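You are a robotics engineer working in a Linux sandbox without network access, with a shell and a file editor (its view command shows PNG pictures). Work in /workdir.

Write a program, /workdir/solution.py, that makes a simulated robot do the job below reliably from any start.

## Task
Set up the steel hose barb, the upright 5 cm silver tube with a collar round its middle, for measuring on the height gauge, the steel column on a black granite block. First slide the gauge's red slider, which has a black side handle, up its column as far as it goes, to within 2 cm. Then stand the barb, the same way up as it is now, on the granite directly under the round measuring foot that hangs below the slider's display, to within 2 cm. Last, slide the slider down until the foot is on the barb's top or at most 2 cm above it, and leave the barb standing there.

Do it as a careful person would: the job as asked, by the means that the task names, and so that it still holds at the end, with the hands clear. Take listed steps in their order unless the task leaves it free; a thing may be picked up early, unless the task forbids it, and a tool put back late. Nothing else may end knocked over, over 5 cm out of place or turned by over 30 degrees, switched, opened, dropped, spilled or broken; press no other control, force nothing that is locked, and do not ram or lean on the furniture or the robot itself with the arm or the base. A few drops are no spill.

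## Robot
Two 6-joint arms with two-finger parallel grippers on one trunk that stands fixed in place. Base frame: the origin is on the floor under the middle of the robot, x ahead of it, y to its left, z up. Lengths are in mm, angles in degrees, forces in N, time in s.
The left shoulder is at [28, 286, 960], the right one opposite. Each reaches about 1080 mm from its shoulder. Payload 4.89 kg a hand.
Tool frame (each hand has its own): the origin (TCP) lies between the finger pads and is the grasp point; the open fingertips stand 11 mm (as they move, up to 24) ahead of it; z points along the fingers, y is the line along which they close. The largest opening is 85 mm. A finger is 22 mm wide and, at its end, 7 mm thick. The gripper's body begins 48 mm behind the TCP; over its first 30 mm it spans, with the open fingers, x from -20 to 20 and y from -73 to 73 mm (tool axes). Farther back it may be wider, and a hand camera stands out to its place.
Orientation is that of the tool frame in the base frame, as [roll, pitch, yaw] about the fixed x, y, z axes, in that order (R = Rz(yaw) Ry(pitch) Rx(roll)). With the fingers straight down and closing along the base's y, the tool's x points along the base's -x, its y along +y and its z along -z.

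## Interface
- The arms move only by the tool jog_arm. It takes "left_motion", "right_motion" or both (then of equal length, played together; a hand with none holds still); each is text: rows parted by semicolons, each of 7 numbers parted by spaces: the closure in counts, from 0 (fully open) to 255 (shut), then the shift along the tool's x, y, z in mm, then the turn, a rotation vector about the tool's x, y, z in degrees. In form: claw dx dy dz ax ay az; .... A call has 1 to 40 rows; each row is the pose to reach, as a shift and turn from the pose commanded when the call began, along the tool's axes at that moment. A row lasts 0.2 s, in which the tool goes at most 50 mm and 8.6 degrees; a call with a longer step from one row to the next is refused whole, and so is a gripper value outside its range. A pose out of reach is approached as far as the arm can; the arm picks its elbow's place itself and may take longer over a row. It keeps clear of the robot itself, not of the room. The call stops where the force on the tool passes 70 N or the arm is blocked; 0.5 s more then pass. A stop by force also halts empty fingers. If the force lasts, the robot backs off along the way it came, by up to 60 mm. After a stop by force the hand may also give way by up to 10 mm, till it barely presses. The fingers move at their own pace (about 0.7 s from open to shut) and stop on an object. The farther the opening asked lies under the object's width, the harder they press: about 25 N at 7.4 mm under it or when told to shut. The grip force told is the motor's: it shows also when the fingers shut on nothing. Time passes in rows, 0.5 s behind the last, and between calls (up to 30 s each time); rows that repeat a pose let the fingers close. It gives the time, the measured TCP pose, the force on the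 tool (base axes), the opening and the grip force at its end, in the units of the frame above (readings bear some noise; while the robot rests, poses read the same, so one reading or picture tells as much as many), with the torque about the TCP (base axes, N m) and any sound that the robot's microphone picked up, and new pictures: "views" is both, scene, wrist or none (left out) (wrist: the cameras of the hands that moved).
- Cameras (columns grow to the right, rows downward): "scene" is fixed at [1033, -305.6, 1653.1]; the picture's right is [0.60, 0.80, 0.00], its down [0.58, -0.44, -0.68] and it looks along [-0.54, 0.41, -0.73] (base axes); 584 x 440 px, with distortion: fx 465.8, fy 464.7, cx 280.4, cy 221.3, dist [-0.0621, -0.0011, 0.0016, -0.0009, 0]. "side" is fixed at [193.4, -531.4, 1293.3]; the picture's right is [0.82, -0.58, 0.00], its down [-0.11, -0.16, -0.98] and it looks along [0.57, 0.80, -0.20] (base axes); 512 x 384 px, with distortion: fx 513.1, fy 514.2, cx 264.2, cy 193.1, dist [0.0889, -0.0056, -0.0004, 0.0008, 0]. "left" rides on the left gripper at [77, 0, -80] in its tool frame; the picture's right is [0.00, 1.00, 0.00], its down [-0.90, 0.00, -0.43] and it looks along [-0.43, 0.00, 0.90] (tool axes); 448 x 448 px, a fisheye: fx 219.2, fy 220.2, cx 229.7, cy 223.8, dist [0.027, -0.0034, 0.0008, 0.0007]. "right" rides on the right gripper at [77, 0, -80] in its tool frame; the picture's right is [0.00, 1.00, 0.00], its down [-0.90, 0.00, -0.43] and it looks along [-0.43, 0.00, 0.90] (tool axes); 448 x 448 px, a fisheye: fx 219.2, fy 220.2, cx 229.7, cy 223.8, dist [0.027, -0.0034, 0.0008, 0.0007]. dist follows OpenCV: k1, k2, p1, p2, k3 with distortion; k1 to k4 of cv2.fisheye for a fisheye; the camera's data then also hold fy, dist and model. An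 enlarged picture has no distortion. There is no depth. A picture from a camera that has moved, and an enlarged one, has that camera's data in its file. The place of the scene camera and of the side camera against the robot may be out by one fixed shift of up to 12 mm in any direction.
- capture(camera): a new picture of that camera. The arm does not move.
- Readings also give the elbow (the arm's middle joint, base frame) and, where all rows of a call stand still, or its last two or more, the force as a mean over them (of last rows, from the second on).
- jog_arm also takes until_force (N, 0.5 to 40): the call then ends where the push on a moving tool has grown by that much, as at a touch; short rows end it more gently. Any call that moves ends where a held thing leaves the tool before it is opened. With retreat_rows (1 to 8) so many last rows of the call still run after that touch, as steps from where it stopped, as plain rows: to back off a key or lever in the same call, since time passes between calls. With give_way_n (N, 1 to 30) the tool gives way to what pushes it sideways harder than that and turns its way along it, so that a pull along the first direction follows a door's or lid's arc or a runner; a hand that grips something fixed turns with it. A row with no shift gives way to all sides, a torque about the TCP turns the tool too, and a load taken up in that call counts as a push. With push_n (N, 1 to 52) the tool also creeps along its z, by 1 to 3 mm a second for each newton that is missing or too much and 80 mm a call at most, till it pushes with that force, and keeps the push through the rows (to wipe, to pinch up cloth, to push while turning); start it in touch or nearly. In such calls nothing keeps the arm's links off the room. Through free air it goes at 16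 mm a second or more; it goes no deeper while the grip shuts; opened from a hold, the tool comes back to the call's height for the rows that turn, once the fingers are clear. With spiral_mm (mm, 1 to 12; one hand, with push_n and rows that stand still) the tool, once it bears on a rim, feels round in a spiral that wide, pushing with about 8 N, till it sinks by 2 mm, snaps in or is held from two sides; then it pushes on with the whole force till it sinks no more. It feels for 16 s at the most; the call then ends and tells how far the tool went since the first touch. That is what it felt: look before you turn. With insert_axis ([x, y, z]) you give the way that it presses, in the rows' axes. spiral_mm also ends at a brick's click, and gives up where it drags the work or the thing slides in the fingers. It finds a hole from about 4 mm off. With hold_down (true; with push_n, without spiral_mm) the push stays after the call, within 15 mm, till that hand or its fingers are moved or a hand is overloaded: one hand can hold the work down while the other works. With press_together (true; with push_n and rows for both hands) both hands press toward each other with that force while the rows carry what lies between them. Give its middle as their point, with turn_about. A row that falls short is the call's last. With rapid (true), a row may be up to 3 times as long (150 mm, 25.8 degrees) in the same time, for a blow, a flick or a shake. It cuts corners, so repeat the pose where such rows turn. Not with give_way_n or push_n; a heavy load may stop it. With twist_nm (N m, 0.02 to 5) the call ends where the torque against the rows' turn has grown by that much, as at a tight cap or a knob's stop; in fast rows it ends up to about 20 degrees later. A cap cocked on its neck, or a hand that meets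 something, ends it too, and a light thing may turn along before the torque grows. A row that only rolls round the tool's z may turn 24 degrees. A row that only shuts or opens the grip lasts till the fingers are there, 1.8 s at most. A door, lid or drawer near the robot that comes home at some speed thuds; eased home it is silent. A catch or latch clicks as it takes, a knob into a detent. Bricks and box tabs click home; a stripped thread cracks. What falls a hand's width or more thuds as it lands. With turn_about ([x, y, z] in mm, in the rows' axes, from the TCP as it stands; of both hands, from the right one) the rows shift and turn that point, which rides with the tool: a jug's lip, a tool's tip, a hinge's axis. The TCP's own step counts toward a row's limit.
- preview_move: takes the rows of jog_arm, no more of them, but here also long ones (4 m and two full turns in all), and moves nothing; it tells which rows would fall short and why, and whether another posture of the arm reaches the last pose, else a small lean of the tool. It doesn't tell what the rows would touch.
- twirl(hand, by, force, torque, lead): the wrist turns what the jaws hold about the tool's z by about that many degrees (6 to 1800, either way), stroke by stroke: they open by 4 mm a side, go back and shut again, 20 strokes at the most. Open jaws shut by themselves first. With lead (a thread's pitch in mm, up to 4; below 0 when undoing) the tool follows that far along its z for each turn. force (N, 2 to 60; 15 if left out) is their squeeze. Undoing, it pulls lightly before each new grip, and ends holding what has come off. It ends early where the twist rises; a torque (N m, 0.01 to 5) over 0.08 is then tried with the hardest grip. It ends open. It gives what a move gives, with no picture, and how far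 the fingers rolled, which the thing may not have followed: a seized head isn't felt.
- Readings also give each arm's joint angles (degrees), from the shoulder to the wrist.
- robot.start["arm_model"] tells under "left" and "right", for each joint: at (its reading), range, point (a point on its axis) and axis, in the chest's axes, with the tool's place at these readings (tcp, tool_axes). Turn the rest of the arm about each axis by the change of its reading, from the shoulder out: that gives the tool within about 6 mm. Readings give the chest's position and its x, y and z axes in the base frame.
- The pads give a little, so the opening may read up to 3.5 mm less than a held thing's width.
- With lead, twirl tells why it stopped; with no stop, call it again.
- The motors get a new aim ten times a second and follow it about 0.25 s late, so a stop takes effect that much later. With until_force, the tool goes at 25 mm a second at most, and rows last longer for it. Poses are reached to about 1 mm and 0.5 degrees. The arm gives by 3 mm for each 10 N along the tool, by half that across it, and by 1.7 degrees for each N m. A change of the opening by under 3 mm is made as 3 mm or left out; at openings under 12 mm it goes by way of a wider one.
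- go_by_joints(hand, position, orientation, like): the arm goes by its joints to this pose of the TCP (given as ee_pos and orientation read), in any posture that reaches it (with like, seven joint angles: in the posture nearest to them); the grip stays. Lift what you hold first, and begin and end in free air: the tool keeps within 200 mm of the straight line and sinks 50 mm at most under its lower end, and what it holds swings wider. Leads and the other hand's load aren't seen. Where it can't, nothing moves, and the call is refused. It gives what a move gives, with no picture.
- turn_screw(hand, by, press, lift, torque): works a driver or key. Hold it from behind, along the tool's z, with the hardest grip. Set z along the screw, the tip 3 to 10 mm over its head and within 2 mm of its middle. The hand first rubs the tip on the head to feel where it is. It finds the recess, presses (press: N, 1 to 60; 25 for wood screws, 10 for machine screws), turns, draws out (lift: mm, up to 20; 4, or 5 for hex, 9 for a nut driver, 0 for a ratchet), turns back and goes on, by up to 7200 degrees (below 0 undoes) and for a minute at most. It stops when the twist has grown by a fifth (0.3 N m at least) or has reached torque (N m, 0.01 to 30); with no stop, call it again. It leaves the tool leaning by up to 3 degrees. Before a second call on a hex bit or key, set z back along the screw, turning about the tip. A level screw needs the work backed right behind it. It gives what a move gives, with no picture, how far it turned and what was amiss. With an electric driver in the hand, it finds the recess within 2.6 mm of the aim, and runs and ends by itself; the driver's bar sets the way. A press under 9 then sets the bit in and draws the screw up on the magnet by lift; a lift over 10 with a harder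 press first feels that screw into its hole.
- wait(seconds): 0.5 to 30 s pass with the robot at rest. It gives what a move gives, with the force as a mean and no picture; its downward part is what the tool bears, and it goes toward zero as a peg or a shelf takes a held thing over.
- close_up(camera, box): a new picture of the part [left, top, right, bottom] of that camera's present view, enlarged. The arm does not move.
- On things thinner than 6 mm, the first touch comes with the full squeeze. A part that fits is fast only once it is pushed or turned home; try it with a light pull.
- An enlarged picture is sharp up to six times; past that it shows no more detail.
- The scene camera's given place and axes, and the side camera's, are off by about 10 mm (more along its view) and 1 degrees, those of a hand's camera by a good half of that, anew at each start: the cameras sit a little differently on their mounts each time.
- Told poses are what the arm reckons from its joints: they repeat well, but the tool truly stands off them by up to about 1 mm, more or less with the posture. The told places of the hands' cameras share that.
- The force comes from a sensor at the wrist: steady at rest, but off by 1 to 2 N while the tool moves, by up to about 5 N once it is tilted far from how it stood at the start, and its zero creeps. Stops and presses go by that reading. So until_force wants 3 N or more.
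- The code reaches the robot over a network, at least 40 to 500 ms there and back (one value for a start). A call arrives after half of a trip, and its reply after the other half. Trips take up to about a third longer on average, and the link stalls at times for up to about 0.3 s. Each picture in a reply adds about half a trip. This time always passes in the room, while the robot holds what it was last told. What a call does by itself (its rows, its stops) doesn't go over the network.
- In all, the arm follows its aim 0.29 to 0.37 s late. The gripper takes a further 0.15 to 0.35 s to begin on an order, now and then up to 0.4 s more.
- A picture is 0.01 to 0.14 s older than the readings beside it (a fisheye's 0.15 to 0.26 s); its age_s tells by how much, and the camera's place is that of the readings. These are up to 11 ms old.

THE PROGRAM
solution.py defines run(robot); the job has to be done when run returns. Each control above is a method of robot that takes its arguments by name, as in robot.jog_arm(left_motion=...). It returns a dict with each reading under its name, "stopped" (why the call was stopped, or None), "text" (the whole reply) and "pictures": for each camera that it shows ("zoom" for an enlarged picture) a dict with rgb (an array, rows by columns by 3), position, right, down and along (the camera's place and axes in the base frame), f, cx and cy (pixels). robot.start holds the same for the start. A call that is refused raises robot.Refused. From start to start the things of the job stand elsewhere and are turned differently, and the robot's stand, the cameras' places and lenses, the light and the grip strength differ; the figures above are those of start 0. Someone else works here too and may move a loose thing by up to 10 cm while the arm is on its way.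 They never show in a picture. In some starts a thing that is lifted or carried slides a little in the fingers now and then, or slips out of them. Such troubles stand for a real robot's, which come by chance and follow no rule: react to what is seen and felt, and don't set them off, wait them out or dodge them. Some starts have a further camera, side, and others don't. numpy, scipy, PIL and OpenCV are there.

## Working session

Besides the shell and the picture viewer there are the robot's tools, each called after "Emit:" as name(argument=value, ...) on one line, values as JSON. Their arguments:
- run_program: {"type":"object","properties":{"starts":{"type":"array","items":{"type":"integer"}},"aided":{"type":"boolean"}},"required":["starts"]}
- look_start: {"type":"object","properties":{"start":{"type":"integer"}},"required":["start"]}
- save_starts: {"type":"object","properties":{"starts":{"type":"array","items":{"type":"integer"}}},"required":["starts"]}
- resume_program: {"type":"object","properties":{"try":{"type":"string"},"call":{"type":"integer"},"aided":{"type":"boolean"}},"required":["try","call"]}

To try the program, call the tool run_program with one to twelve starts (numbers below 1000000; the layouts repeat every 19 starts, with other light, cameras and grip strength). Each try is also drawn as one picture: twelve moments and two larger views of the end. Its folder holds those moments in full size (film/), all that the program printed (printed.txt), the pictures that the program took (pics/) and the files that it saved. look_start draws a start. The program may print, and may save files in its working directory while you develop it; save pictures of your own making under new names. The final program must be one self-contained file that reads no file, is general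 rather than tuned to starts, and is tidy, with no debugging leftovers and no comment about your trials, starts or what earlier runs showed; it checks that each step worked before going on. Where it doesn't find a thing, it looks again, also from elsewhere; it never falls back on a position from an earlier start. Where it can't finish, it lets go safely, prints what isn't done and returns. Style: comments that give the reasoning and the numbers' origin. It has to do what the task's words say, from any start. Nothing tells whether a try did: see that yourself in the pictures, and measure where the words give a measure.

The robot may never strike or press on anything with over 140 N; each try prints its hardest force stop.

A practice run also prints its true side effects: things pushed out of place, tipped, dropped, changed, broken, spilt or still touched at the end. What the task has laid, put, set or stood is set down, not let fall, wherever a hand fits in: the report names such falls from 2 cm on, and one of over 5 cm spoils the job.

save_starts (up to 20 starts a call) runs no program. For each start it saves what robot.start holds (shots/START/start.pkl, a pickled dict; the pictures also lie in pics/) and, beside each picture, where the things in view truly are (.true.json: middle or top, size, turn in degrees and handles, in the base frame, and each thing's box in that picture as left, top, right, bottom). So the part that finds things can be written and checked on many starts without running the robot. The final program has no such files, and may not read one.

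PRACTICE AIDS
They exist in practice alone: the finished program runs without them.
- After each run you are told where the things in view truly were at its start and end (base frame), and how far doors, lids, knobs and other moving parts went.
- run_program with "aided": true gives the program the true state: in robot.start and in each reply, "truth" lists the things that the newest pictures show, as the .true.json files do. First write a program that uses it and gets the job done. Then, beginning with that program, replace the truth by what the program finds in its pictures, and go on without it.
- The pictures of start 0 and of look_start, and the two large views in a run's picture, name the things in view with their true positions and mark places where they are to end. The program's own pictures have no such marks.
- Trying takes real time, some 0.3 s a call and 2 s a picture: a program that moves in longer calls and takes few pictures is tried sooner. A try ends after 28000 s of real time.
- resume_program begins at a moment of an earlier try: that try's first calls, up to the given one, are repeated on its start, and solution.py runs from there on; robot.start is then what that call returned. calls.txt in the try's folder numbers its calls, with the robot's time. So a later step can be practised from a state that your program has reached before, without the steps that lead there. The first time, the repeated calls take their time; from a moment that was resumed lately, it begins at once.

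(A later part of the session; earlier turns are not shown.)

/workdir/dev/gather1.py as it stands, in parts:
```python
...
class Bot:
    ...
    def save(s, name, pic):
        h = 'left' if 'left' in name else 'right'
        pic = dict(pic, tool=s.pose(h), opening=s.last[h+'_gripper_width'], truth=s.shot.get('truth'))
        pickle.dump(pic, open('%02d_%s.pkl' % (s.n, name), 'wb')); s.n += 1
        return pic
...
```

Emit:
run_program(starts=[124,125,126,127,128,129,130,131,132])

```text
start 124: the program ran to its end; ended at 127 s after 58 calls; force stops 0; side effects: none; picture: runs/016_start124/film.png
truly, at the start (base frame, mm): slider of the height gauge middle [679.0, 98.0, 989.0], slid to 13.9 (shut 140.0, open 0.0); steel hose barb middle [658.0, -51.0, 886.0], turned 107.0 degrees; granite under the gauge's foot top [630.0, 100.0, 905.0], turned -90.0 degrees; on key of the height gauge middle [614.0, 100.0, 973.0], slid to -0.0 (shut 0.0, open 2.0); height gauge middle [660.0, 100.0, 1007.0], turned -90.0 degrees
truly, at the end (base frame, mm): slider of the height gauge middle [679.0, 98.0, 1035.0], slid to 59.6 (shut 140.0, open 0.0); steel hose barb middle [631.0, 100.0, 931.0], turned 105.0 degrees; granite under the gauge's foot top [630.0, 100.0, 905.0], turned -90.0 degrees; on key of the height gauge middle [615.0, 100.0, 1019.0], slid to -0.0 (shut 0.0, open 2.0); height gauge middle [660.0, 100.0, 1007.0], turned -90.0 degrees; parts scale tare button middle [789.0, 160.0, 879.0], slid to -0.0 (shut 0.0, open 2.0)
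truly, parts that move: slider of the height gauge slides from 140 (shut) to 0 (open) mm: 13.9 at the start, 13.8 to 140 on the way, 59.6 at the end; on key of the height gauge slides from 0 (shut) to 2 (open) mm: -0 at the start, -0 to -0 on the way, -0 at the end; parts scale tare button slides from 0 (shut) to 2 (open) mm: -0 at the start, -0 to -0 on the way, -0 at the end; arm of the inspection lamp turns from 0 (shut) to 70 (open) degrees: 0 at the start, 0 to 0 on the way, 0 at the end
Done: the barb stands under the foot, 8 mm below it.

start 125: the program ran to its end; ended at 116 s after 58 calls; force stops 0; side effects: none; picture: runs/016_start125/film.png
truly, at the start (base frame, mm): slider of the height gauge middle [679.0, 148.0, 989.0], slid to 13.9 (shut 140.0, open 0.0); steel hose barb middle [872.0, -221.0, 886.0], turned 29.0 degrees; granite under the gauge's foot top [630.0, 150.0, 905.0], turned -90.0 degrees; on key of the height gauge middle [614.0, 150.0, 973.0], slid to -0.0 (shut 0.0, open 2.0); height gauge middle [660.0, 150.0, 1007.0], turned -90.0 degrees
truly, at the end (base frame, mm): slider of the height gauge middle [680.0, 148.0, 1035.0], slid to 60.0 (shut 140.0, open 0.0); steel hose barb middle [630.0, 150.0, 931.0], turned 27.0 degrees; granite under the gauge's foot top [630.0, 150.0, 905.0], turned -90.0 degrees; on key of the height gauge middle [615.0, 150.0, 1019.0], slid to -0.0 (shut 0.0, open 2.0); height gauge middle [660.0, 150.0, 1007.0], turned -90.0 degrees; steel lock nut middle [836.0, -62.0, 862.0], turned -179.0 degrees; bronze bush middle [833.0, -90.0, 865.0], turned -90.0 degrees
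truly, parts that move: slider of the height gauge slides from 140 (shut) to 0 (open) mm: 13.9 at the start, 13.7 to 140 on the way, 60 at the end; on key of the height gauge slides from 0 (shut) to 2 (open) mm: -0 at the start, -0 to -0 on the way, -0 at the end; parts scale tare button slides from 0 (shut) to 2 (open) mm: -0 at the start, -0 to -0 on the way, -0 at the end; arm of the inspection lamp turns from 0 (shut) to 70 (open) degrees: 0 at the start, 0 to 0 on the way, 0 at the end
Done: the barb stands under the foot, 9 mm below it.

start 126: the program ran to its end; ended at 182 s after 80 calls; force stops 0; side effects: none; picture: runs/016_start126/film.png
truly, at the start (base frame, mm): slider of the height gauge middle [679.0, 98.0, 989.0], slid to 13.9 (shut 140.0, open 0.0); steel hose barb middle [596.0, -376.0, 886.0], turned 61.0 degrees; granite under the gauge's foot top [630.0, 100.0, 905.0], turned -90.0 degrees; on key of the height gauge middle [614.0, 100.0, 973.0], slid to -0.0 (shut 0.0, open 2.0); height gauge middle [660.0, 100.0, 1007.0], turned -90.0 degrees
truly, at the end (base frame, mm): slider of the height gauge middle [679.0, 98.0, 1036.0], slid to 60.5 (shut 140.0, open 0.0); steel hose barb middle [630.0, 100.0, 931.0], turned -88.0 degrees; granite under the gauge's foot top [630.0, 100.0, 905.0], turned -90.0 degrees; on key of the height gauge middle [614.0, 100.0, 1019.0], slid to -0.0 (shut 0.0, open 2.0); height gauge middle [660.0, 100.0, 1007.0], turned -90.0 degrees; parts scale tare button middle [789.0, 160.0, 879.0], slid to -0.0 (shut 0.0, open 2.0); steel lock nut middle [836.0, -112.0, 862.0], turned -179.0 degrees; bronze bush middle [833.0, -140.0, 865.0], turned -90.0 degrees
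truly, parts that move: slider of the height gauge slides from 140 (shut) to 0 (open) mm: 13.9 at the start, 13.7 to 140 on the way, 60.5 at the end; on key of the height gauge slides from 0 (shut) to 2 (open) mm: -0 at the start, -0 to -0 on the way, -0 at the end; parts scale tare button slides from 0 (shut) to 2 (open) mm: -0 at the start, -0 to -0 on the way, -0 at the end; arm of the inspection lamp turns from 0 (shut) to 70 (open) degrees: 0 at the start, 0 to 0 on the way, 0 at the end
The barb has got away from the fingers.
Done: the barb stands under the foot, 10 mm below it.

start 127: the program ran to its end; ended at 118 s after 58 calls; force stops 0; side effects: none; picture: runs/016_start127/film.png
truly, at the start (base frame, mm): slider of the height gauge middle [679.0, 148.0, 989.0], slid to 13.9 (shut 140.0, open 0.0); steel hose barb middle [725.0, -265.0, 886.0], turned -47.0 degrees; granite under the gauge's foot top [630.0, 150.0, 905.0], turned -90.0 degrees; on key of the height gauge middle [614.0, 150.0, 973.0], slid to -0.0 (shut 0.0, open 2.0)
truly, at the end (base frame, mm): slider of the height gauge middle [679.0, 148.0, 1036.0], slid to 60.7 (shut 140.0, open 0.0); steel hose barb middle [630.0, 148.0, 931.0], turned -47.0 degrees; granite under the gauge's foot top [630.0, 150.0, 905.0], turned -90.0 degrees; on key of the height gauge middle [614.0, 150.0, 1020.0], slid to -0.0 (shut 0.0, open 2.0); height gauge middle [660.0, 150.0, 1007.0], turned -90.0 degrees; steel lock nut middle [836.0, -62.0, 862.0], turned -179.0 degrees; bronze bush middle [833.0, -90.0, 865.0], turned -90.0 degrees
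truly, parts that move: slider of the height gauge slides from 140 (shut) to 0 (open) mm: 13.9 at the start, 13.7 to 140 on the way, 60.7 at the end; on key of the height gauge slides from 0 (shut) to 2 (open) mm: -0 at the start, -0 to -0 on the way, -0 at the end; parts scale tare button slides from 0 (shut) to 2 (open) mm: -0 at the start, -0 to -0 on the way, -0 at the end; arm of the inspection lamp turns from 0 (shut) to 70 (open) degrees: 0 at the start, 0 to 0 on the way, 0 at the end
Done: the barb stands under the foot, 9 mm below it.

start 128: the program ran to its end; ended at 121 s after 58 calls; force stops 0; side effects: none; picture: runs/016_start128/film.png
truly, at the start (base frame, mm): slider of the height gauge middle [679.0, 148.0, 989.0], slid to 13.9 (shut 140.0, open 0.0); steel hose barb middle [538.0, -337.0, 886.0], turned 38.0 degrees; granite under the gauge's foot top [630.0, 150.0, 905.0], turned -90.0 degrees; on key of the height gauge middle [614.0, 150.0, 973.0], slid to -0.0 (shut 0.0, open 2.0); height gauge middle [660.0, 150.0, 1007.0], turned -90.0 degrees
truly, at the end (base frame, mm): slider of the height gauge middle [679.0, 148.0, 1036.0], slid to 60.6 (shut 140.0, open 0.0); steel hose barb middle [630.0, 151.0, 931.0], turned 49.0 degrees; granite under the gauge's foot top [630.0, 150.0, 905.0], turned -90.0 degrees; on key of the height gauge middle [614.0, 150.0, 1020.0], slid to -0.0 (shut 0.0, open 2.0); height gauge middle [660.0, 150.0, 1007.0], turned -90.0 degrees; steel lock nut middle [836.0, -62.0, 862.0], turned -179.0 degrees; bronze bush middle [833.0, -90.0, 865.0], turned -90.0 degrees
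truly, parts that move: slider of the height gauge slides from 140 (shut) to 0 (open) mm: 13.9 at the start, 13.7 to 140 on the way, 60.6 at the end; on key of the height gauge slides from 0 (shut) to 2 (open) mm: -0 at the start, -0 to -0 on the way, -0 at the end; parts scale tare button slides from 0 (shut) to 2 (open) mm: -0 at the start, -0 to -0 on the way, -0 at the end; arm of the inspection lamp turns from 0 (shut) to 70 (open) degrees: 0 at the start, 0 to 0 on the way, 0 at the end
Done: the barb stands under the foot, 10 mm below it.

start 129: the program ran to its end; ended at 128 s after 58 calls; force stops 0; side effects: none; picture: runs/016_start129/film.png
truly, at the start (base frame, mm): slider of the height gauge middle [679.0, 148.0, 989.0], slid to 13.9 (shut 140.0, open 0.0); steel hose barb middle [686.0, -196.0, 886.0], turned -34.0 degrees; granite under the gauge's foot top [630.0, 150.0, 905.0], turned -90.0 degrees; on key of the height gauge middle [614.0, 150.0, 973.0], slid to -0.0 (shut 0.0, open 2.0); height gauge middle [660.0, 150.0, 1007.0], turned -90.0 degrees
truly, at the end (base frame, mm): slider of the height gauge middle [679.0, 148.0, 1036.0], slid to 60.8 (shut 140.0, open 0.0); steel hose barb middle [629.0, 151.0, 931.0], turned -34.0 degrees; granite under the gauge's foot top [630.0, 150.0, 905.0], turned -90.0 degrees; on key of the height gauge middle [615.0, 150.0, 1020.0], slid to -0.0 (shut 0.0, open 2.0); height gauge middle [660.0, 150.0, 1007.0], turned -90.0 degrees; parts scale tare button middle [789.0, 210.0, 879.0], slid to -0.0 (shut 0.0, open 2.0); steel lock nut middle [836.0, -62.0, 862.0], turned -179.0 degrees; bronze bush middle [833.0, -90.0, 865.0], turned -90.0 degrees
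truly, parts that move: slider of the height gauge slides from 140 (shut) to 0 (open) mm: 13.9 at the start, 13.7 to 140 on the way, 60.8 at the end; on key of the height gauge slides from 0 (shut) to 2 (open) mm: -0 at the start, -0 to -0 on the way, -0 at the end; parts scale tare button slides from 0 (shut) to 2 (open) mm: -0 at the start, -0 to -0 on the way, -0 at the end; arm of the inspection lamp turns from 0 (shut) to 70 (open) degrees: 0 at the start, 0 to 0 on the way, 0 at the end
Done: the barb stands under the foot, 10 mm below it.

start 130: the program ran to its end; ended at 113 s after 58 calls; force stops 0; side effects: none; picture: runs/016_start130/film.png
truly, at the start (base frame, mm): slider of the height gauge middle [679.0, 148.0, 989.0], slid to 13.9 (shut 140.0, open 0.0); steel hose barb middle [589.0, -268.0, 886.0], turned -72.0 degrees; granite under the gauge's foot top [630.0, 150.0, 905.0], turned -90.0 degrees; on key of the height gauge middle [614.0, 150.0, 973.0], slid to -0.0 (shut 0.0, open 2.0)
truly, at the end (base frame, mm): slider of the height gauge middle [679.0, 148.0, 1036.0], slid to 60.3 (shut 140.0, open 0.0); steel hose barb middle [630.0, 150.0, 931.0], turned -71.0 degrees; granite under the gauge's foot top [630.0, 150.0, 905.0], turned -90.0 degrees; on key of the height gauge middle [614.0, 150.0, 1019.0], slid to -0.0 (shut 0.0, open 2.0); height gauge middle [660.0, 150.0, 1007.0], turned -90.0 degrees; steel lock nut middle [836.0, -62.0, 862.0], turned -179.0 degrees; bronze bush middle [833.0, -90.0, 865.0], turned -90.0 degrees
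truly, parts that move: slider of the height gauge slides from 140 (shut) to 0 (open) mm: 13.9 at the start, 13.8 to 140 on the way, 60.3 at the end; on key of the height gauge slides from 0 (shut) to 2 (open) mm: -0 at the start, -0 to -0 on the way, -0 at the end; parts scale tare button slides from 0 (shut) to 2 (open) mm: -0 at the start, -0 to -0 on the way, -0 at the end; arm of the inspection lamp turns from 0 (shut) to 70 (open) degrees: 0 at the start, 0 to 0 on the way, 0 at the end
Done: the barb stands under the foot, 9 mm below it.

start 131: the program ran to its end; ended at 116 s after 58 calls; force stops 0; side effects: none; picture: runs/016_start131/film.png
truly, at the start (base frame, mm): slider of the height gauge middle [679.0, 148.0, 989.0], slid to 13.9 (shut 140.0, open 0.0); steel hose barb middle [821.0, -234.0, 886.0], turned -70.0 degrees; granite under the gauge's foot top [630.0, 150.0, 905.0], turned -90.0 degrees; on key of the height gauge middle [614.0, 150.0, 973.0], slid to -0.0 (shut 0.0, open 2.0); height gauge middle [660.0, 150.0, 1007.0], turned -90.0 degrees
truly, at the end (base frame, mm): slider of the height gauge middle [680.0, 148.0, 1036.0], slid to 60.1 (shut 140.0, open 0.0); steel hose barb middle [632.0, 150.0, 931.0], turned -70.0 degrees; granite under the gauge's foot top [630.0, 150.0, 905.0], turned -90.0 degrees; on key of the height gauge middle [615.0, 150.0, 1019.0], slid to -0.0 (shut 0.0, open 2.0); height gauge middle [660.0, 150.0, 1007.0], turned -90.0 degrees; steel lock nut middle [836.0, -62.0, 862.0], turned -179.0 degrees; bronze bush middle [833.0, -90.0, 865.0], turned -90.0 degrees
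truly, parts that move: slider of the height gauge slides from 140 (shut) to 0 (open) mm: 13.9 at the start, 13.7 to 140 on the way, 60.1 at the end; on key of the height gauge slides from 0 (shut) to 2 (open) mm: -0 at the start, -0 to -0 on the way, -0 at the end; parts scale tare button slides from 0 (shut) to 2 (open) mm: -0 at the start, -0 to -0 on the way, -0 at the end; arm of the inspection lamp turns from 0 (shut) to 70 (open) degrees: 0 at the start, 0 to 0 on the way, 0 at the end
Done: the barb stands under the foot, 9 mm below it.

start 132: the program ran to its end; ended at 122 s after 58 calls; force stops 0; side effects: none; picture: runs/016_start132/film.png
truly, at the start (base frame, mm): slider of the height gauge middle [629.0, 198.0, 989.0], slid to 13.9 (shut 140.0, open 0.0); steel hose barb middle [691.0, -250.0, 886.0], turned 123.0 degrees; granite under the gauge's foot top [580.0, 200.0, 905.0], turned -90.0 degrees; on key of the height gauge middle [564.0, 200.0, 973.0], slid to -0.0 (shut 0.0, open 2.0)
truly, at the end (base frame, mm): slider of the height gauge middle [629.0, 198.0, 1037.0], slid to 61.3 (shut 140.0, open 0.0); steel hose barb middle [580.0, 203.0, 931.0], turned 118.0 degrees; granite under the gauge's foot top [580.0, 200.0, 905.0], turned -90.0 degrees; on key of the height gauge middle [564.0, 200.0, 1020.0], slid to -0.0 (shut 0.0, open 2.0); height gauge middle [610.0, 200.0, 1007.0], turned -90.0 degrees; parts scale tare button middle [739.0, 260.0, 879.0], slid to -0.0 (shut 0.0, open 2.0); steel lock nut middle [786.0, -12.0, 862.0], turned -179.0 degrees
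truly, parts that move: slider of the height gauge slides from 140 (shut) to 0 (open) mm: 13.9 at the start, 13.7 to 140 on the way, 61.3 at the end; on key of the height gauge slides from 0 (shut) to 2 (open) mm: -0 at the start, -0 to -0 on the way, -0 at the end; parts scale tare button slides from 0 (shut) to 2 (open) mm: -0 at the start, -0 to -0 on the way, -0 at the end; arm of the inspection lamp turns from 0 (shut) to 70 (open) degrees: 0 at the start, 0 to 0 on the way, 0 at the end
Done: the barb stands under the foot, 11 mm below it.
```

View /workdir/runs/016_start126/film.png

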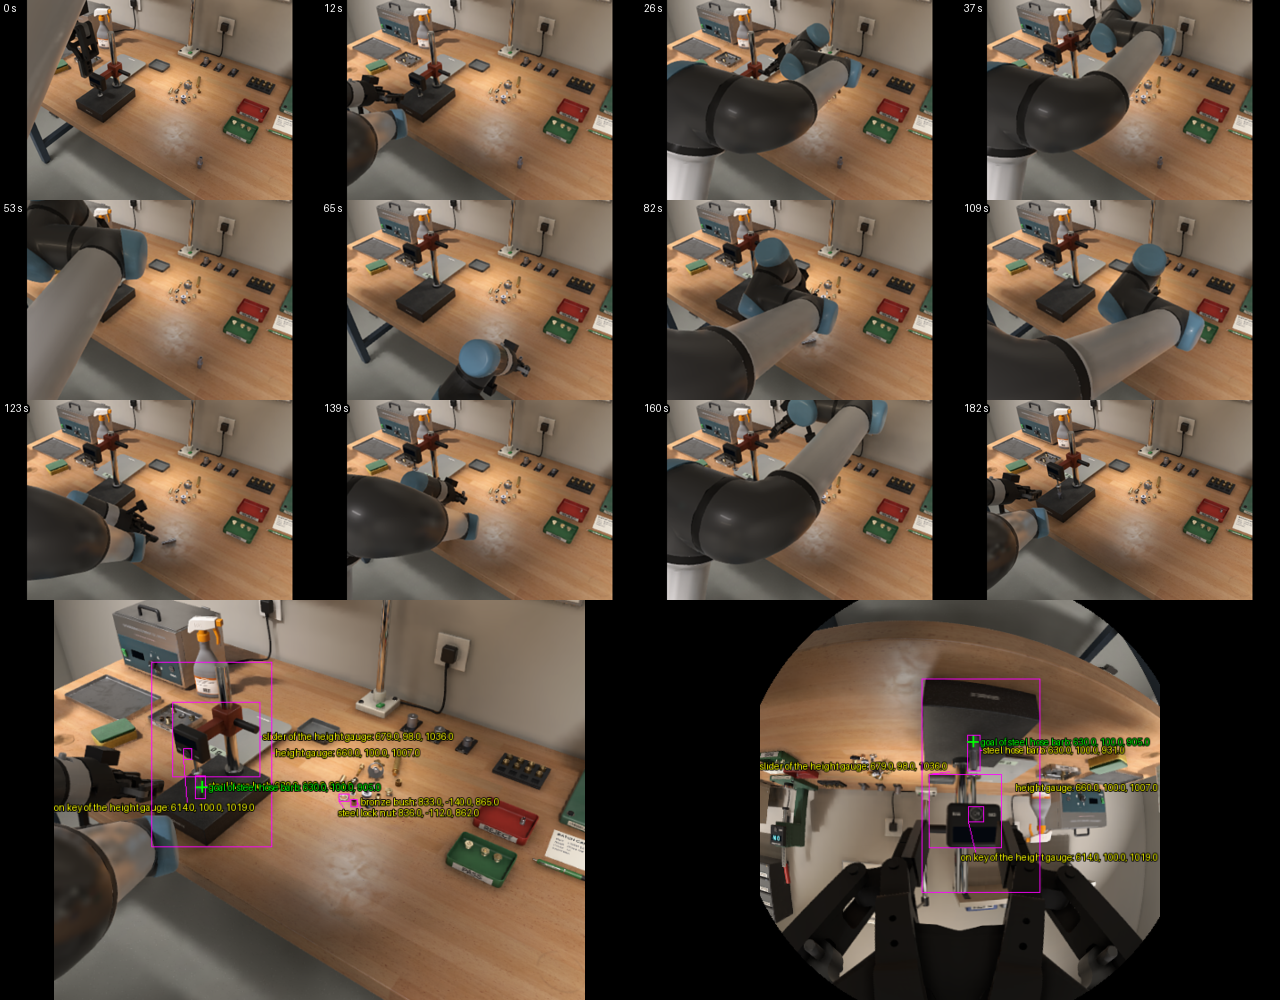

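```bash
cd /workdir && ls runs/016_start126 runs/016_start126/film runs/016_start126/pics | head -100; cat runs/016_start126/printed.txt; cut -c1-150 runs/016_start126/calls.txt | head -90
```

```text
runs/016_start126:
calls.txt
film
film.png
pics
printed.txt
solution.py

runs/016_start126/film:
00_0s.png
01_12s.png
02_26s.png
03_37s.png
04_53s.png
05_65s.png
06_82s.png
07_109s.png
08_123s.png
09_139s.png
10_160s.png
11_182s.png

runs/016_start126/pics:
000_left.json
000_left.png
000_right.json
000_right.png
000_scene.json
000_scene.png
000_side.json
000_side.png
004_right.json
004_right.png
007_zoom.json
007_zoom.png
009_zoom.json
009_zoom.png
012_zoom.json
012_zoom.png
015_zoom.json
015_zoom.png
027_zoom.json
027_zoom.png
029_zoom.json
029_zoom.png
030_zoom.json
030_zoom.png
031_zoom.json
031_zoom.png
032_zoom.json
032_zoom.png
033_zoom.json
033_zoom.png
034_zoom.json
034_zoom.png
035_zoom.json
035_zoom.png
038_zoom.json
038_zoom.png
041_zoom.json
041_zoom.png
044_zoom.json
044_zoom.png
055_zoom.json
055_zoom.png
057_zoom.json
057_zoom.png
060_zoom.json
060_zoom.png
062_zoom.json
062_zoom.png
063_zoom.json
063_zoom.png
066_zoom.json
066_zoom.png
069_zoom.json
069_zoom.png
072_zoom.json
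072_zoom.png
086_zoom.json
086_zoom.png
088_zoom.json
088_zoom.png
092_zoom.json
092_zoom.png
100_zoom.json
100_zoom.png
102_zoom.json
102_zoom.png
The barb has got away from the fingers.
Done: the barb stands under the foot, 10 mm below it.
1 3.0 s jog_arm
2 5.8 s jog_arm
3 5.8 s capture
4 12.2 s jog_arm
5 12.3 s close_up
6 15.4 s jog_arm
7 15.5 s close_up
8 19.9 s jog_arm
9 19.9 s close_up
10 21.9 s jog_arm
11 23.9 s jog_arm
12 24.0 s close_up
13 25.8 s jog_arm
14 29.0 s jog_arm
15 30.9 s jog_arm
16 37.0 s jog_arm
17 39.0 s jog_arm
18 41.4 s jog_arm
19 44.1 s jog_arm
20 44.2 s close_up
21 48.0 s jog_arm
22 48.1 s close_up
23 48.2 s close_up
24 48.4 s close_up
25 48.5 s close_up
26 48.6 s close_up
27 48.8 s close_up
28 52.6 s close_up
29 56.7 s jog_arm
30 56.8 s close_up
31 59.4 s jog_arm
32 59.7 s close_up
33 64.8 s jog_arm
34 64.9 s close_up
35 66.4 s jog_arm
36 70.5 s jog_arm
37 72.5 s jog_arm
38 75.8 s jog_arm
39 77.8 s jog_arm
40 80.0 s jog_arm
41 81.5 s jog_arm
42 81.6 s close_up
43 84.3 s jog_arm
44 84.4 s close_up
45 88.8 s jog_arm
46 88.9 s close_up
47 91.6 s jog_arm
48 91.7 s close_up
49 108.6 s close_up
50 112.1 s jog_arm
51 112.2 s close_up
52 115.0 s jog_arm
53 115.1 s close_up
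54 122.5 s jog_arm
55 122.6 s close_up
56 124.0 s jog_arm
57 128.2 s jog_arm
58 130.1 s jog_arm
59 135.7 s jog_arm
60 139.1 s jog_arm
61 141.8 s jog_arm
62 144.6 s jog_arm
63 146.4 s jog_arm
64 148.7 s jog_arm
65 150.5 s jog_arm
66 150.6 s close_up
67 153.7 s jog_arm
68 153.8 s close_up
69 160.0 s jog_arm
70 161.4 s jog_arm
71 161.5 s close_up
72 163.2 s jog_arm
73 166.4 s jog_arm
74 168.3 s jog_arm
75 172.7 s jog_arm
76 174.7 s jog_arm
77 177.3 s jog_arm
78 177.4 s close_up
79 181.5 s jog_arm
80 181.6 s close_up
```

```bash
cd /workdir && ls runs/015_start117/pics | tr '\n' ' '; python3 - <<'E'
from PIL import Image
import glob
def strip(run, names, out):
    ims=[Image.open(f'runs/{run}/pics/{n}_zoom.png').convert('RGB') for n in names]
    ims=[i.resize((int(i.width*400/i.height),400)) for i in ims]
    W=sum(i.width for i in ims)
    o=Image.new('RGB',(W,400))
    x=0
    for i in ims: o.paste(i,(x,0)); x+=i.width
    o.save(out)
strip('016_start126',['041','044','088','102'],'dev/check126.png')
E
```

```text
000_left.json 000_left.png 000_right.json 000_right.png 000_scene.json 000_scene.png 000_side.json 000_side.png 004_right.json 004_right.png 007_zoom.json 007_zoom.png 009_zoom.json 009_zoom.png 012_zoom.json 012_zoom.png 015_zoom.json 015_zoom.png 027_zoom.json 027_zoom.png 030_zoom.json 030_zoom.png 031_zoom.json 031_zoom.png 032_zoom.json 032_zoom.png 033_zoom.json 033_zoom.png 034_zoom.json 034_zoom.png 035_zoom.json 035_zoom.png 036_zoom.json 036_zoom.png 039_zoom.json 039_zoom.png 042_zoom.json 042_zoom.png 045_zoom.json 045_zoom.png 055_zoom.json 055_zoom.png 058_zoom.json 058_zoom.png 060_zoom.json 060_zoom.png 063_zoom.json 063_zoom.png 064_zoom.json 064_zoom.png 067_zoom.json 067_zoom.png 070_zoom.json 070_zoom.png 074_zoom.json 074_zoom.png 088_zoom.json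 088_zoom.png 091_zoom.json 091_zoom.png 094_zoom.json 094_zoom.png 103_zoom.json 103_zoom.png 105_zoom.json 105_zoom.png 
```

View /workdir/dev/check126.png

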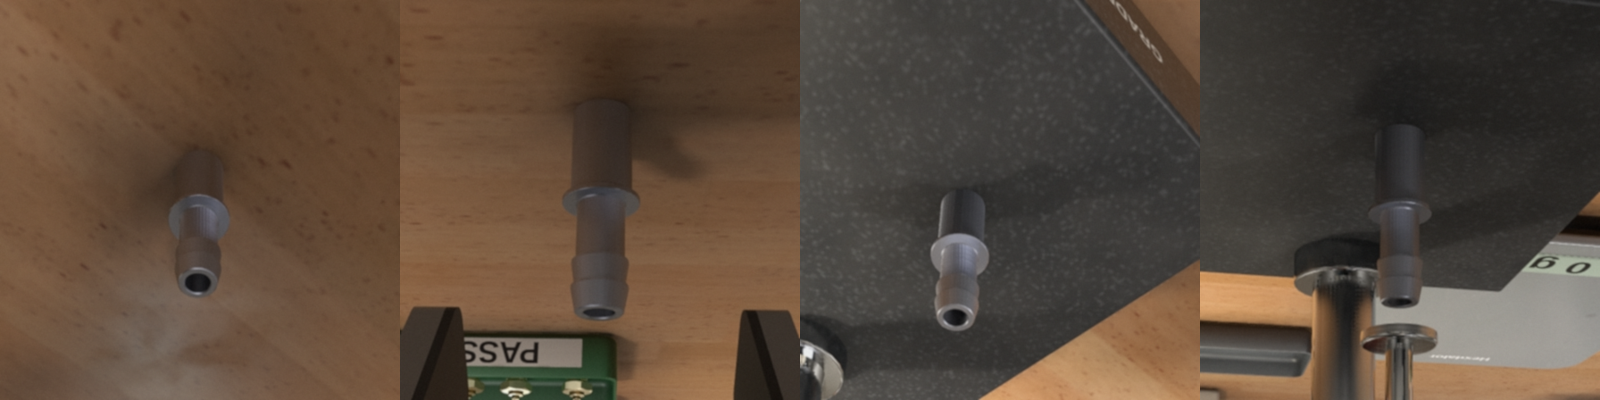

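```bash
cd /workdir && sed -n 1,420p solution.py
```

```text
"""Set up the hose barb for measuring on the height gauge.

Raise the slider to its stop, stand the barb under the foot, and lower the slider again. Each
step is checked by eye; a barb that has moved or fallen is looked for and stood up again.

The right hand does all the work and its camera all the measuring: outlines of the gauge and
of the barb are fitted to the edges in its pictures. The fit of the gauge from several sides
also calibrates that camera.

Lengths are in mm, angles in degrees, forces in N. A pose of the hand is (x, y, z, heading,
tilt) throughout; see aim().
"""

import functools
import itertools

import cv2
import numpy as np
from scipy.spatial import ConvexHull
from scipy.spatial.transform import Rotation

# The gauge and the barb, measured from close-ups.
GRANITE_HEIGHT = 45.
TRAVEL = 140.  # the foot's height over the granite with the slider at its upper stop
HANDLE = np.array([100., -57., 73.])  # where to hold the handle: gauge frame, slider right down
HANDLE_WIDTH = 16.
BARB_HEIGHT = 51.
COLLAR_HEIGHT = 24.25
COLLAR_WIDTH = 18.
LYING_LEAN = 97.  # lying, it rests on its collar and its top

FOOT_GAP = 8.  # the task allows 0 to 20 mm between foot and barb; the slider lags by 1 or 2
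PLACE_TOLERANCE = 6.  # the task allows 20 mm, but the foot's radius is only 11

# Where to begin looking: a bench of usual height, as far as the right arm reaches over it.
BENCH_GUESS = 860.
SEARCH_X, SEARCH_Y = (400, 1000), (-650, 650)

# Poses to look from, over 30 cm above the bench and so over the gauge's column.
LOOKOUTS = np.array([(500, -120, 1220, 10, 30), (500, -380, 1220, 0, 30),
                     (480, 120, 1270, 0, 30), (620, -260, 1220, 45, 30)], float)
# In the gauge's frame: from its front, from above and from its handle's side.
AROUND_GAUGE = ((-150, -40, 150, 10, 55), (-30, -210, 210, 0, -5), (100, -150, 180, 90, 45))
PARKING = (400, 460, 1280)  # for the left hand: out of the right one's way and view

ATTEMPTS = 5  # at the whole job
MOVES = 12  # of the barb in one attempt; each time it falls, it may take two to stand it again
SHUT = 255  # the closure in counts
PLAY = 26.  # the hand comes in with 13 mm to spare on each side, little enough to miss neighbours
STANDOFF = 75.  # the hand waits so far back for a last look, its fingertips over the barb's top
CARRY_GAP = 15.  # over the granite: room for the barb to sag in the fingers, yet a short fall
LANE = 50.  # it is carried this far inland of the foot, away from the bench's front edge

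MOUNT_SLACK = np.array([6, 6, 6, .5, .5, .5])  # the hand camera's stated error, mm and degrees
CAMERA = np.array([77., 0., -80.])  # its stated place in tool axes
FISHEYE_RIM = 235  # pixels from the middle to where its round picture ends
FAINT_EDGE = .04  # relative change of brightness per pixel: about that of the wood's grain
DARK = 20  # added to brightness before dividing by it, so that noise in the dark stays small

# An outline scores 0.6 to 0.9 on its own thing and, seen from two sides, up to 0.4 on others.
GAUGE_MATCH = .5
BARB_MATCH = .48
BARB_HINT = .4  # from afar or in shadow the barb scores less, so this is worth a closer look
ROAM = 250.  # the barb may be moved by 10 cm, and bounce and roll as far again if it falls


class Trouble(Exception):
    """A step went wrong; the message says how."""


# ---------------------------------------------------------------- geometry

UP = np.array([0., 0., 1.])


def unit(v):
    return v / (np.linalg.norm(v, axis=-1, keepdims=True) + 1e-12)


def turn(axis, degrees):
    return Rotation.from_euler(axis, degrees, degrees=True).as_matrix()


def heading_of(v):
    return np.degrees(np.arctan2(v[1], v[0]))


def level(heading):
    """The level unit vector(s) with this heading."""
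    a = np.radians(heading)
    return np.stack([np.cos(a), np.sin(a), np.zeros_like(a)], -1)


def aim(heading, tilt):
    """Tool axes with the fingers `tilt` degrees from straight down towards `heading`.

    The jaws close level. The camera rides under the hand for a tilt above 0, else over it.
    """
    return turn('z', heading) @ turn('y', -tilt) @ np.diag([-1., 1., -1.])


class Solid:
    """A convex body: the hull of `corners`, grown all round by `rounding`."""

    def __init__(self, corners, rounding=0.):
        self.corners, self.rounding = np.asarray(corners, float), rounding
        self.planes = np.unique(ConvexHull(self.corners).equations.round(6), axis=0)
        self.planes[:, 3] -= rounding

    def distance(self, points):
        """A lower bound of the points' distance from the body, below 0 inside it."""
        return (points @ self.planes[:, :3].T + self.planes[:, 3]).max(-1)

    def hides(self, eye, points):
        """Whether the sight lines from `eye` to the points pass through the body."""
        at_eye = self.planes[:, :3] @ eye + self.planes[:, 3]
        slope = (points - eye) @ self.planes[:, :3].T
        slope[np.abs(slope) < 1e-9] = 1e-9
        crossing = -at_eye / slope
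        enter = np.where(slope < 0, crossing, 0).max(-1)
        leave = np.where(slope > 0, crossing, 1).min(-1)
        return np.maximum(enter, 0) < np.minimum(leave, 1)

    def outline(self, eye, spacing):
        """Points on the silhouette as seen from `eye`, and its direction at each."""
        rays = self.corners - eye
        ahead = unit(rays.mean(0))
        depth = rays @ ahead
        if depth.min() < 5:
            return np.zeros((0, 3)), np.zeros((0, 3))
        flat = rays @ np.linalg.svd(ahead[None])[2][1:].T / depth[:, None]
        loop = self.corners[ConvexHull(flat).vertices]
        sides = np.roll(loop, -1, 0) - loop
        ends = np.r_[0, np.cumsum(np.linalg.norm(sides, axis=1))]
        run = np.arange(spacing / 2, ends[-1], spacing)
        side = np.searchsorted(ends, run) - 1
        along = unit(sides[side])
        points = loop[side] + along * (run - ends[side])[:, None]
        out = unit(np.cross(points - eye, along))
        out *= np.sign(((points - self.corners.mean(0)) * out).sum(1))[:, None]
        return points + self.rounding * out, along


def box(x, y, z, rounding=0.):
    spans = [(low + rounding, high - rounding) for low, high in (x, y, z)]
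    return Solid(list(itertools.product(*spans)), rounding)


def rod(a, b, radius):
    across = np.linalg.svd(np.subtract(b, a)[None].astype(float))[2][1:]
    ring = radius * level(np.arange(0, 360, 15.))[:, :2] @ across
    return Solid(np.vstack([a + ring, b + ring]))


# ---------------------------------------------------------------- pictures

class View:
    """A hand camera's picture, with the hand's pose and opening at that moment.

    `mount` is the camera's error on its bracket (shift in mm and turn in degrees, in its
    own axes). All views of a camera share that array, so they all gain when it is refined.
    """

    def __init__(self, picture, mount, tcp, tool_axes, opening):
        self.rgb = np.asarray(picture['rgb'])
        self.told_eye = np.asarray(picture['position'], float)
        self.told_axes = np.stack([picture[k] for k in ('right', 'down', 'along')], 1)
        self.focal = np.array([picture['f'], picture.get('fy', picture['f'])])
        self.centre = np.array([picture['cx'], picture['cy']])
        self.fisheye = picture['dist'] if picture.get('model') == 'fisheye' else None
        self.mount, self.tcp, self.tool_axes = mount, tcp, tool_axes
        self.hand = hand_solids(opening)
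        self._grain = {}

    @property
    def eye(self):
        return self.told_eye + self.told_axes @ self.mount[:3]

    def scale(self, point):
        """Pixels to the millimetre at that point."""
        return self.focal[0] / np.linalg.norm(point - self.eye, axis=-1)

    def project(self, points, mount=None):
        mount = self.mount if mount is None else mount
        axes = self.told_axes @ Rotation.from_rotvec(mount[3:], degrees=True).as_matrix()
        local = (points - self.told_eye - self.told_axes @ mount[:3]) @ axes
        across, depth = local[..., :2], local[..., 2:]
        if self.fisheye is None:
            return across / np.maximum(depth, 1e-3) * self.focal + self.centre
        off_axis = np.arctan2(np.linalg.norm(across, axis=-1, keepdims=True), depth)
        bent = off_axis * np.polyval([*self.fisheye[::-1], 1], off_axis ** 2)
        return unit(across) * bent * self.focal + self.centre

    def shows(self, points, margin=3):
        """Whether the points lie inside the picture and not behind the camera's own hand."""
        pixels = self.project(points)
        size = np.array(self.rgb.shape[1::-1])
        inside = ((pixels >= margin) & (pixels <= size - 1 - margin)).all(-1)
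        if self.fisheye is not None:
            inside &= np.linalg.norm(pixels - self.centre, axis=-1) < FISHEYE_RIM
        eye = (self.eye - self.tcp) @ self.tool_axes
        for solid in self.hand:
            inside[inside] = ~solid.hides(eye, (points[inside] - self.tcp) @ self.tool_axes)
        return inside

    def grain(self, blur):
        """Per pixel the direction across the local edge, as (cos, sin) of twice its angle.

        The length is near 1 on any clear edge and near 0 on plain or tangled ground, so
        matching an outline against it hardly depends on light, colour or contrast.
        """
        blur = max(round(2 * blur) / 2, .5)  # in half pixels, so that few maps are needed
        if blur not in self._grain:
            image = cv2.GaussianBlur(self.rgb.astype(np.float32), (0, 0), .7 * blur + .2)
            dy, dx = np.gradient(np.log(image + DARK), axis=(0, 1))
            xx, yy, xy = (cv2.GaussianBlur(p.sum(2), (0, 0), .7 * blur)
                          for p in (dx * dx, dy * dy, dx * dy))
            floor = (FAINT_EDGE / (blur + .3)) ** 2
            self._grain[blur] = np.dstack([xx - yy, 2 * xy]) / (xx + yy + floor)[..., None]
        return self._grain[blur]

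    def match(self, points, along, blur):
        """Per point, up to 1, how well the picture has an edge there running that way."""
        pixels = self.project(points)
        x, y = np.moveaxis(unit(self.project(points + along) - pixels), -1, 0)
        grain = sample(self.grain(blur), pixels)
        return grain[..., 0] * (y * y - x * x) - grain[..., 1] * 2 * x * y

    def edges(self, points, along, reach):
        """Look `reach` mm to both sides of each outline point for the picture's edge.

        Gives the pixels found, the normals searched along, and weights from 0 to 1.
        """
        pixels = self.project(points)
        tangent = unit(self.project(points + along) - pixels)
        normal = tangent[:, ::-1] * [1, -1]
        span = np.maximum(reach * self.scale(points), 2.)[:, None]
        steps = np.linspace(-1, 1, 41) * span
        line = pixels[:, None] + steps[..., None] * normal[:, None]
        image = cv2.GaussianBlur(self.rgb.astype(np.float32), (0, 0),
                                 max(.7, np.median(span) / 12))
        dy, dx = (sample(d, line) for d in np.gradient(image, axis=(0, 1)))
        across, lengthwise = (np.linalg.norm(dx * d[:, :1, None] + dy * d[:, 1:, None], axis=2)
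                              for d in (normal, tangent))
        # Only edges that run within 34 degrees of the outline count (tan 34 = 1 / 1.5).
        strength = np.maximum(across - 1.5 * lengthwise, 0) / (sample(image, line).mean(2) + DARK)
        peak = (across[:, 1:-1] > across[:, :-2]) & (across[:, 1:-1] >= across[:, 2:])
        nearness = np.exp(-2 * np.linspace(-1, 1, 41)[1:-1] ** 2)
        merit = peak * np.sqrt(strength[:, 1:-1]) * nearness
        rows, best = np.arange(len(points)), merit.argmax(1) + 1
        # A parabola through the peak and its neighbours places it between the steps.
        before, at, after = (across[rows, best + k] for k in (-1, 0, 1))
        between = np.clip(.5 * (after - before) / (2 * at - before - after + 1e-9), -.5, .5)
        offset = steps[rows, best] + between * span[:, 0] / 20
        found = strength[rows, best] * (merit.max(1) > 0)
        return pixels + offset[:, None] * normal, normal, found / (found + FAINT_EDGE / 2)


def sample(image, pixels):
    """The image's values at fractional pixels of any shape; 0 outside of it."""
    flat = pixels.reshape(-1, 2).astype(np.float32)
    # cv2.remap takes no more than 32767 rows or columns.
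    grid = np.resize(flat, (len(flat) // 1024 + 1, 1024, 2)).clip(-9, 9999)
    values = cv2.remap(image.astype(np.float32, copy=False), grid, None, cv2.INTER_LINEAR)
    values = values.reshape(-1, *image.shape[2:])[:len(flat)]
    return values.reshape(pixels.shape[:-1] + image.shape[2:])


def hand_solids(opening):
    """Palm, fingers and links in tool axes, 1 to 3 mm larger than pictures of the hand show."""
    tip, pad = fingertip(opening) + 2, opening / 2 - 1
    solids = [box((-53, 40), (-42, 42), (-150, -72), 12), box((-22, 22), (-45, 45), (-80, -45))]
    for side in (1, -1):
        finger = [(x, y, z) for x in (-12, 12) for y, z in
                  ((pad, tip), (pad + 10, tip), (pad + 16, tip - 14), (pad + 16, tip - 42),
                   (pad, tip - 42))]
        links = [(x, y, z) for x in (-21, 21) for y, z in
                 ((pad, tip - 42), (pad + 28, tip - 38), (62 + opening / 7, -85), (8, -85),
                  (8, -60))]
        solids += [Solid(np.array(part) * [1, side, 1]) for part in (finger, links)]
    return solids


def fingertip(opening):
    """How far the tips stand ahead of the TCP: 11 mm wide open, 24 shut, along an arc."""
    return 24 - 13 * (opening / 85) ** 2.5


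# ---------------------------------------------------------------- the gauge and the barb

class Gauge:
    """The height gauge. State: origin (3), heading, lift.

    Its own frame has the origin on the granite under the foot, x towards the column and
    z up. The lift is the foot's height over the granite. Sizes are measured from close-ups.
    """

    STAND = [box((-70, 130), (-75, 75), (-GRANITE_HEIGHT, 0), 2),  # granite
             rod((100, 0, 0), (100, 0, 12), 20),  # column's flange
             rod((100, 0, 0), (100, 0, 250), 12)]  # column
    SLIDER = [box((78, 122), (-22, 22), (45, 100), 5),  # red carriage
              box((5, 85), (-10, 10), (60.5, 85), 1),  # red beam
              box((-14, 12), (-35.5, 35.5), (40, 98), 6),  # display
              rod((100, -15, 73), (100, -74, 73), 8),  # handle
              rod((0, 0, 2), (0, 0, 45), 4),  # stem
              rod((0, 0, 0), (0, 0, 3.3), 11)]  # foot

    def __init__(self, state):
        self.state = np.array(state, float)

    origin = property(lambda self: self.state[:3])
    heading = property(lambda self: self.state[3])
    lift = property(lambda self: self.state[4])
    bench = property(lambda self: self.state[2] - GRANITE_HEIGHT)

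    def to_base(self, own):
        return np.asarray(own, float) @ turn('z', self.heading).T + self.origin

    def to_own(self, points):
        return (points - self.origin) @ turn('z', self.heading)

    def ground(self, points):
        """The places on the granite or, beside it, on the bench that lie under the points."""
        own = self.to_own(points) * [1, 1, 0]
        beside = self.STAND[0].distance(own - GRANITE_HEIGHT / 2 * UP) > 0
        return self.to_base(own - GRANITE_HEIGHT * beside[..., None] * UP)

    def parts(self):
        """Each solid, with 1 if it rides on the slider and 0 if not."""
        return [(s, 0) for s in self.STAND] + [(s, 1) for s in self.SLIDER]

    def distance(self, points):
        own = self.to_own(points)
        return np.min([s.distance(own - rides * self.lift * UP) for s, rides in self.parts()], 0)

    def hides(self, eye, points, but=None):
        eye, own = self.to_own(eye), self.to_own(points + unit(eye - points))
        return np.any([s.hides(eye - rides * self.lift * UP, own - rides * self.lift * UP)
                       for s, rides in self.parts() if s is not but], 0)

    def outline(self, view):
        """The visible outline as marks (own x, y, z, rides) and its directions (base frame)."""
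        marks, along = [], []
        for solid, rides in self.parts():
            own, way = solid.outline(self.to_own(view.eye) - rides * self.lift * UP, 5.)
            own = np.c_[own, np.full(len(own), rides)]
            points = self.place(own)
            seen = view.shows(points, 6) & ~self.hides(view.eye, points, but=solid)
            marks.append(own[seen])
            along.append(way[seen] @ turn('z', self.heading).T)
        return np.vstack(marks), np.vstack(along)

    def place(self, marks):
        return self.to_base(marks[:, :3] + marks[:, 3:] * self.lift * UP)


class Barb:
    """The hose barb. State: the middle of its collar (3) and its axis (3).

    The axis runs from the wide lower tube to the ridged top.
    """

    # Height over the lower end and radius, measured from close-ups.
    PROFILE = np.array([(0, 7.2), (23.5, 7.2), (23.5, 9), (25, 9), (25, 5.5), (39, 5.5),
                        (39, 6.4), (45, 5.5), (45, 6.4), (BARB_HEIGHT, 5.3)])
    RIMS = [(0, 7.2), (23.5, 9), (25, 9), (BARB_HEIGHT, 5.3), (BARB_HEIGHT, 3.5)]
    BEYOND = np.array([(side * r, 0, way * h) for side in (1, -1) for h in (30, 34, 38, 42)
                       for way, r in ((-1, 7.2), (1, 6.))])  # where its sides would run on

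    def __init__(self, state):
        self.state = np.array(state, float)

    collar = property(lambda self: self.state[:3])
    axis = property(lambda self: unit(self.state[3:]))
    foot = property(lambda self: self.collar - COLLAR_HEIGHT * self.axis)
    lean = property(lambda self: np.degrees(np.arccos(np.clip(self.axis[2], -1, 1))))

    @staticmethod
    @functools.cache
    def template(angle):
        """The edges seen from `angle` degrees off the axis: points and directions.

        Coordinates: across the view, towards the camera, along the axis from the collar.
        """
        points, along = [], []
        for (h0, r0), (h1, r1) in zip(Barb.PROFILE, Barb.PROFILE[1:]):
            for h, side in itertools.product(np.arange(h0 + 1.7, h1 - 1, 2.6), (1, -1)):
                points.append((side * np.interp(h, (h0, h1), (r0, r1)), 0, h))
                along.append((side * (r1 - r0), 0, h1 - h0))
        for (h, r), a in itertools.product(Barb.RIMS, np.arange(15, 360, 30.)):
            points.append(r * level(a) + h * UP)
            along.append(level(a + 90))
        points, along = np.array(points), unit(np.array(along))
        sight = np.array([0, np.sin(np.radians(angle)), np.cos(np.radians(angle))])
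        ray = points[:, None] + np.arange(.5, 60, .25)[:, None] * sight
        radius = np.interp(ray[..., 2], *Barb.PROFILE.T, left=0, right=0)
        hidden = (np.hypot(ray[..., 0], ray[..., 1]) < radius - .4).any(1)
        # An edge that runs along the sight line has no direction in the picture.
        seen = ~hidden & (np.abs(along @ sight) < .9)
        return points[seen] - COLLAR_HEIGHT * UP, along[seen]

    @staticmethod
    def frames(collars, axes, eye):
        """For many barbs, the template's axes (as rows) and its angle in steps of 6 degrees."""
        sight = unit(eye - collars)
        across = unit(np.cross(sight, axes))
        angle = np.degrees(np.arccos(np.clip((sight * axes).sum(-1), -1, 1)))
        return np.stack([across, np.cross(axes, across), axes], -2), 6 * np.round(angle / 6)

    def outline(self, view):
        """The visible outline as marks (template point, eye) and its directions (base frame)."""
        frame, angle = self.frames(self.collar, self.axis, view.eye)
        own, along = self.template(angle)
        seen = view.shows(self.collar + own @ frame)
        return np.c_[own, np.tile(view.eye, (len(own), 1))][seen], along[seen] @ frame

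    def place(self, marks):
        return self.collar + marks[:, :3] @ self.frames(self.collar, self.axis, marks[0, 3:])[0]
```

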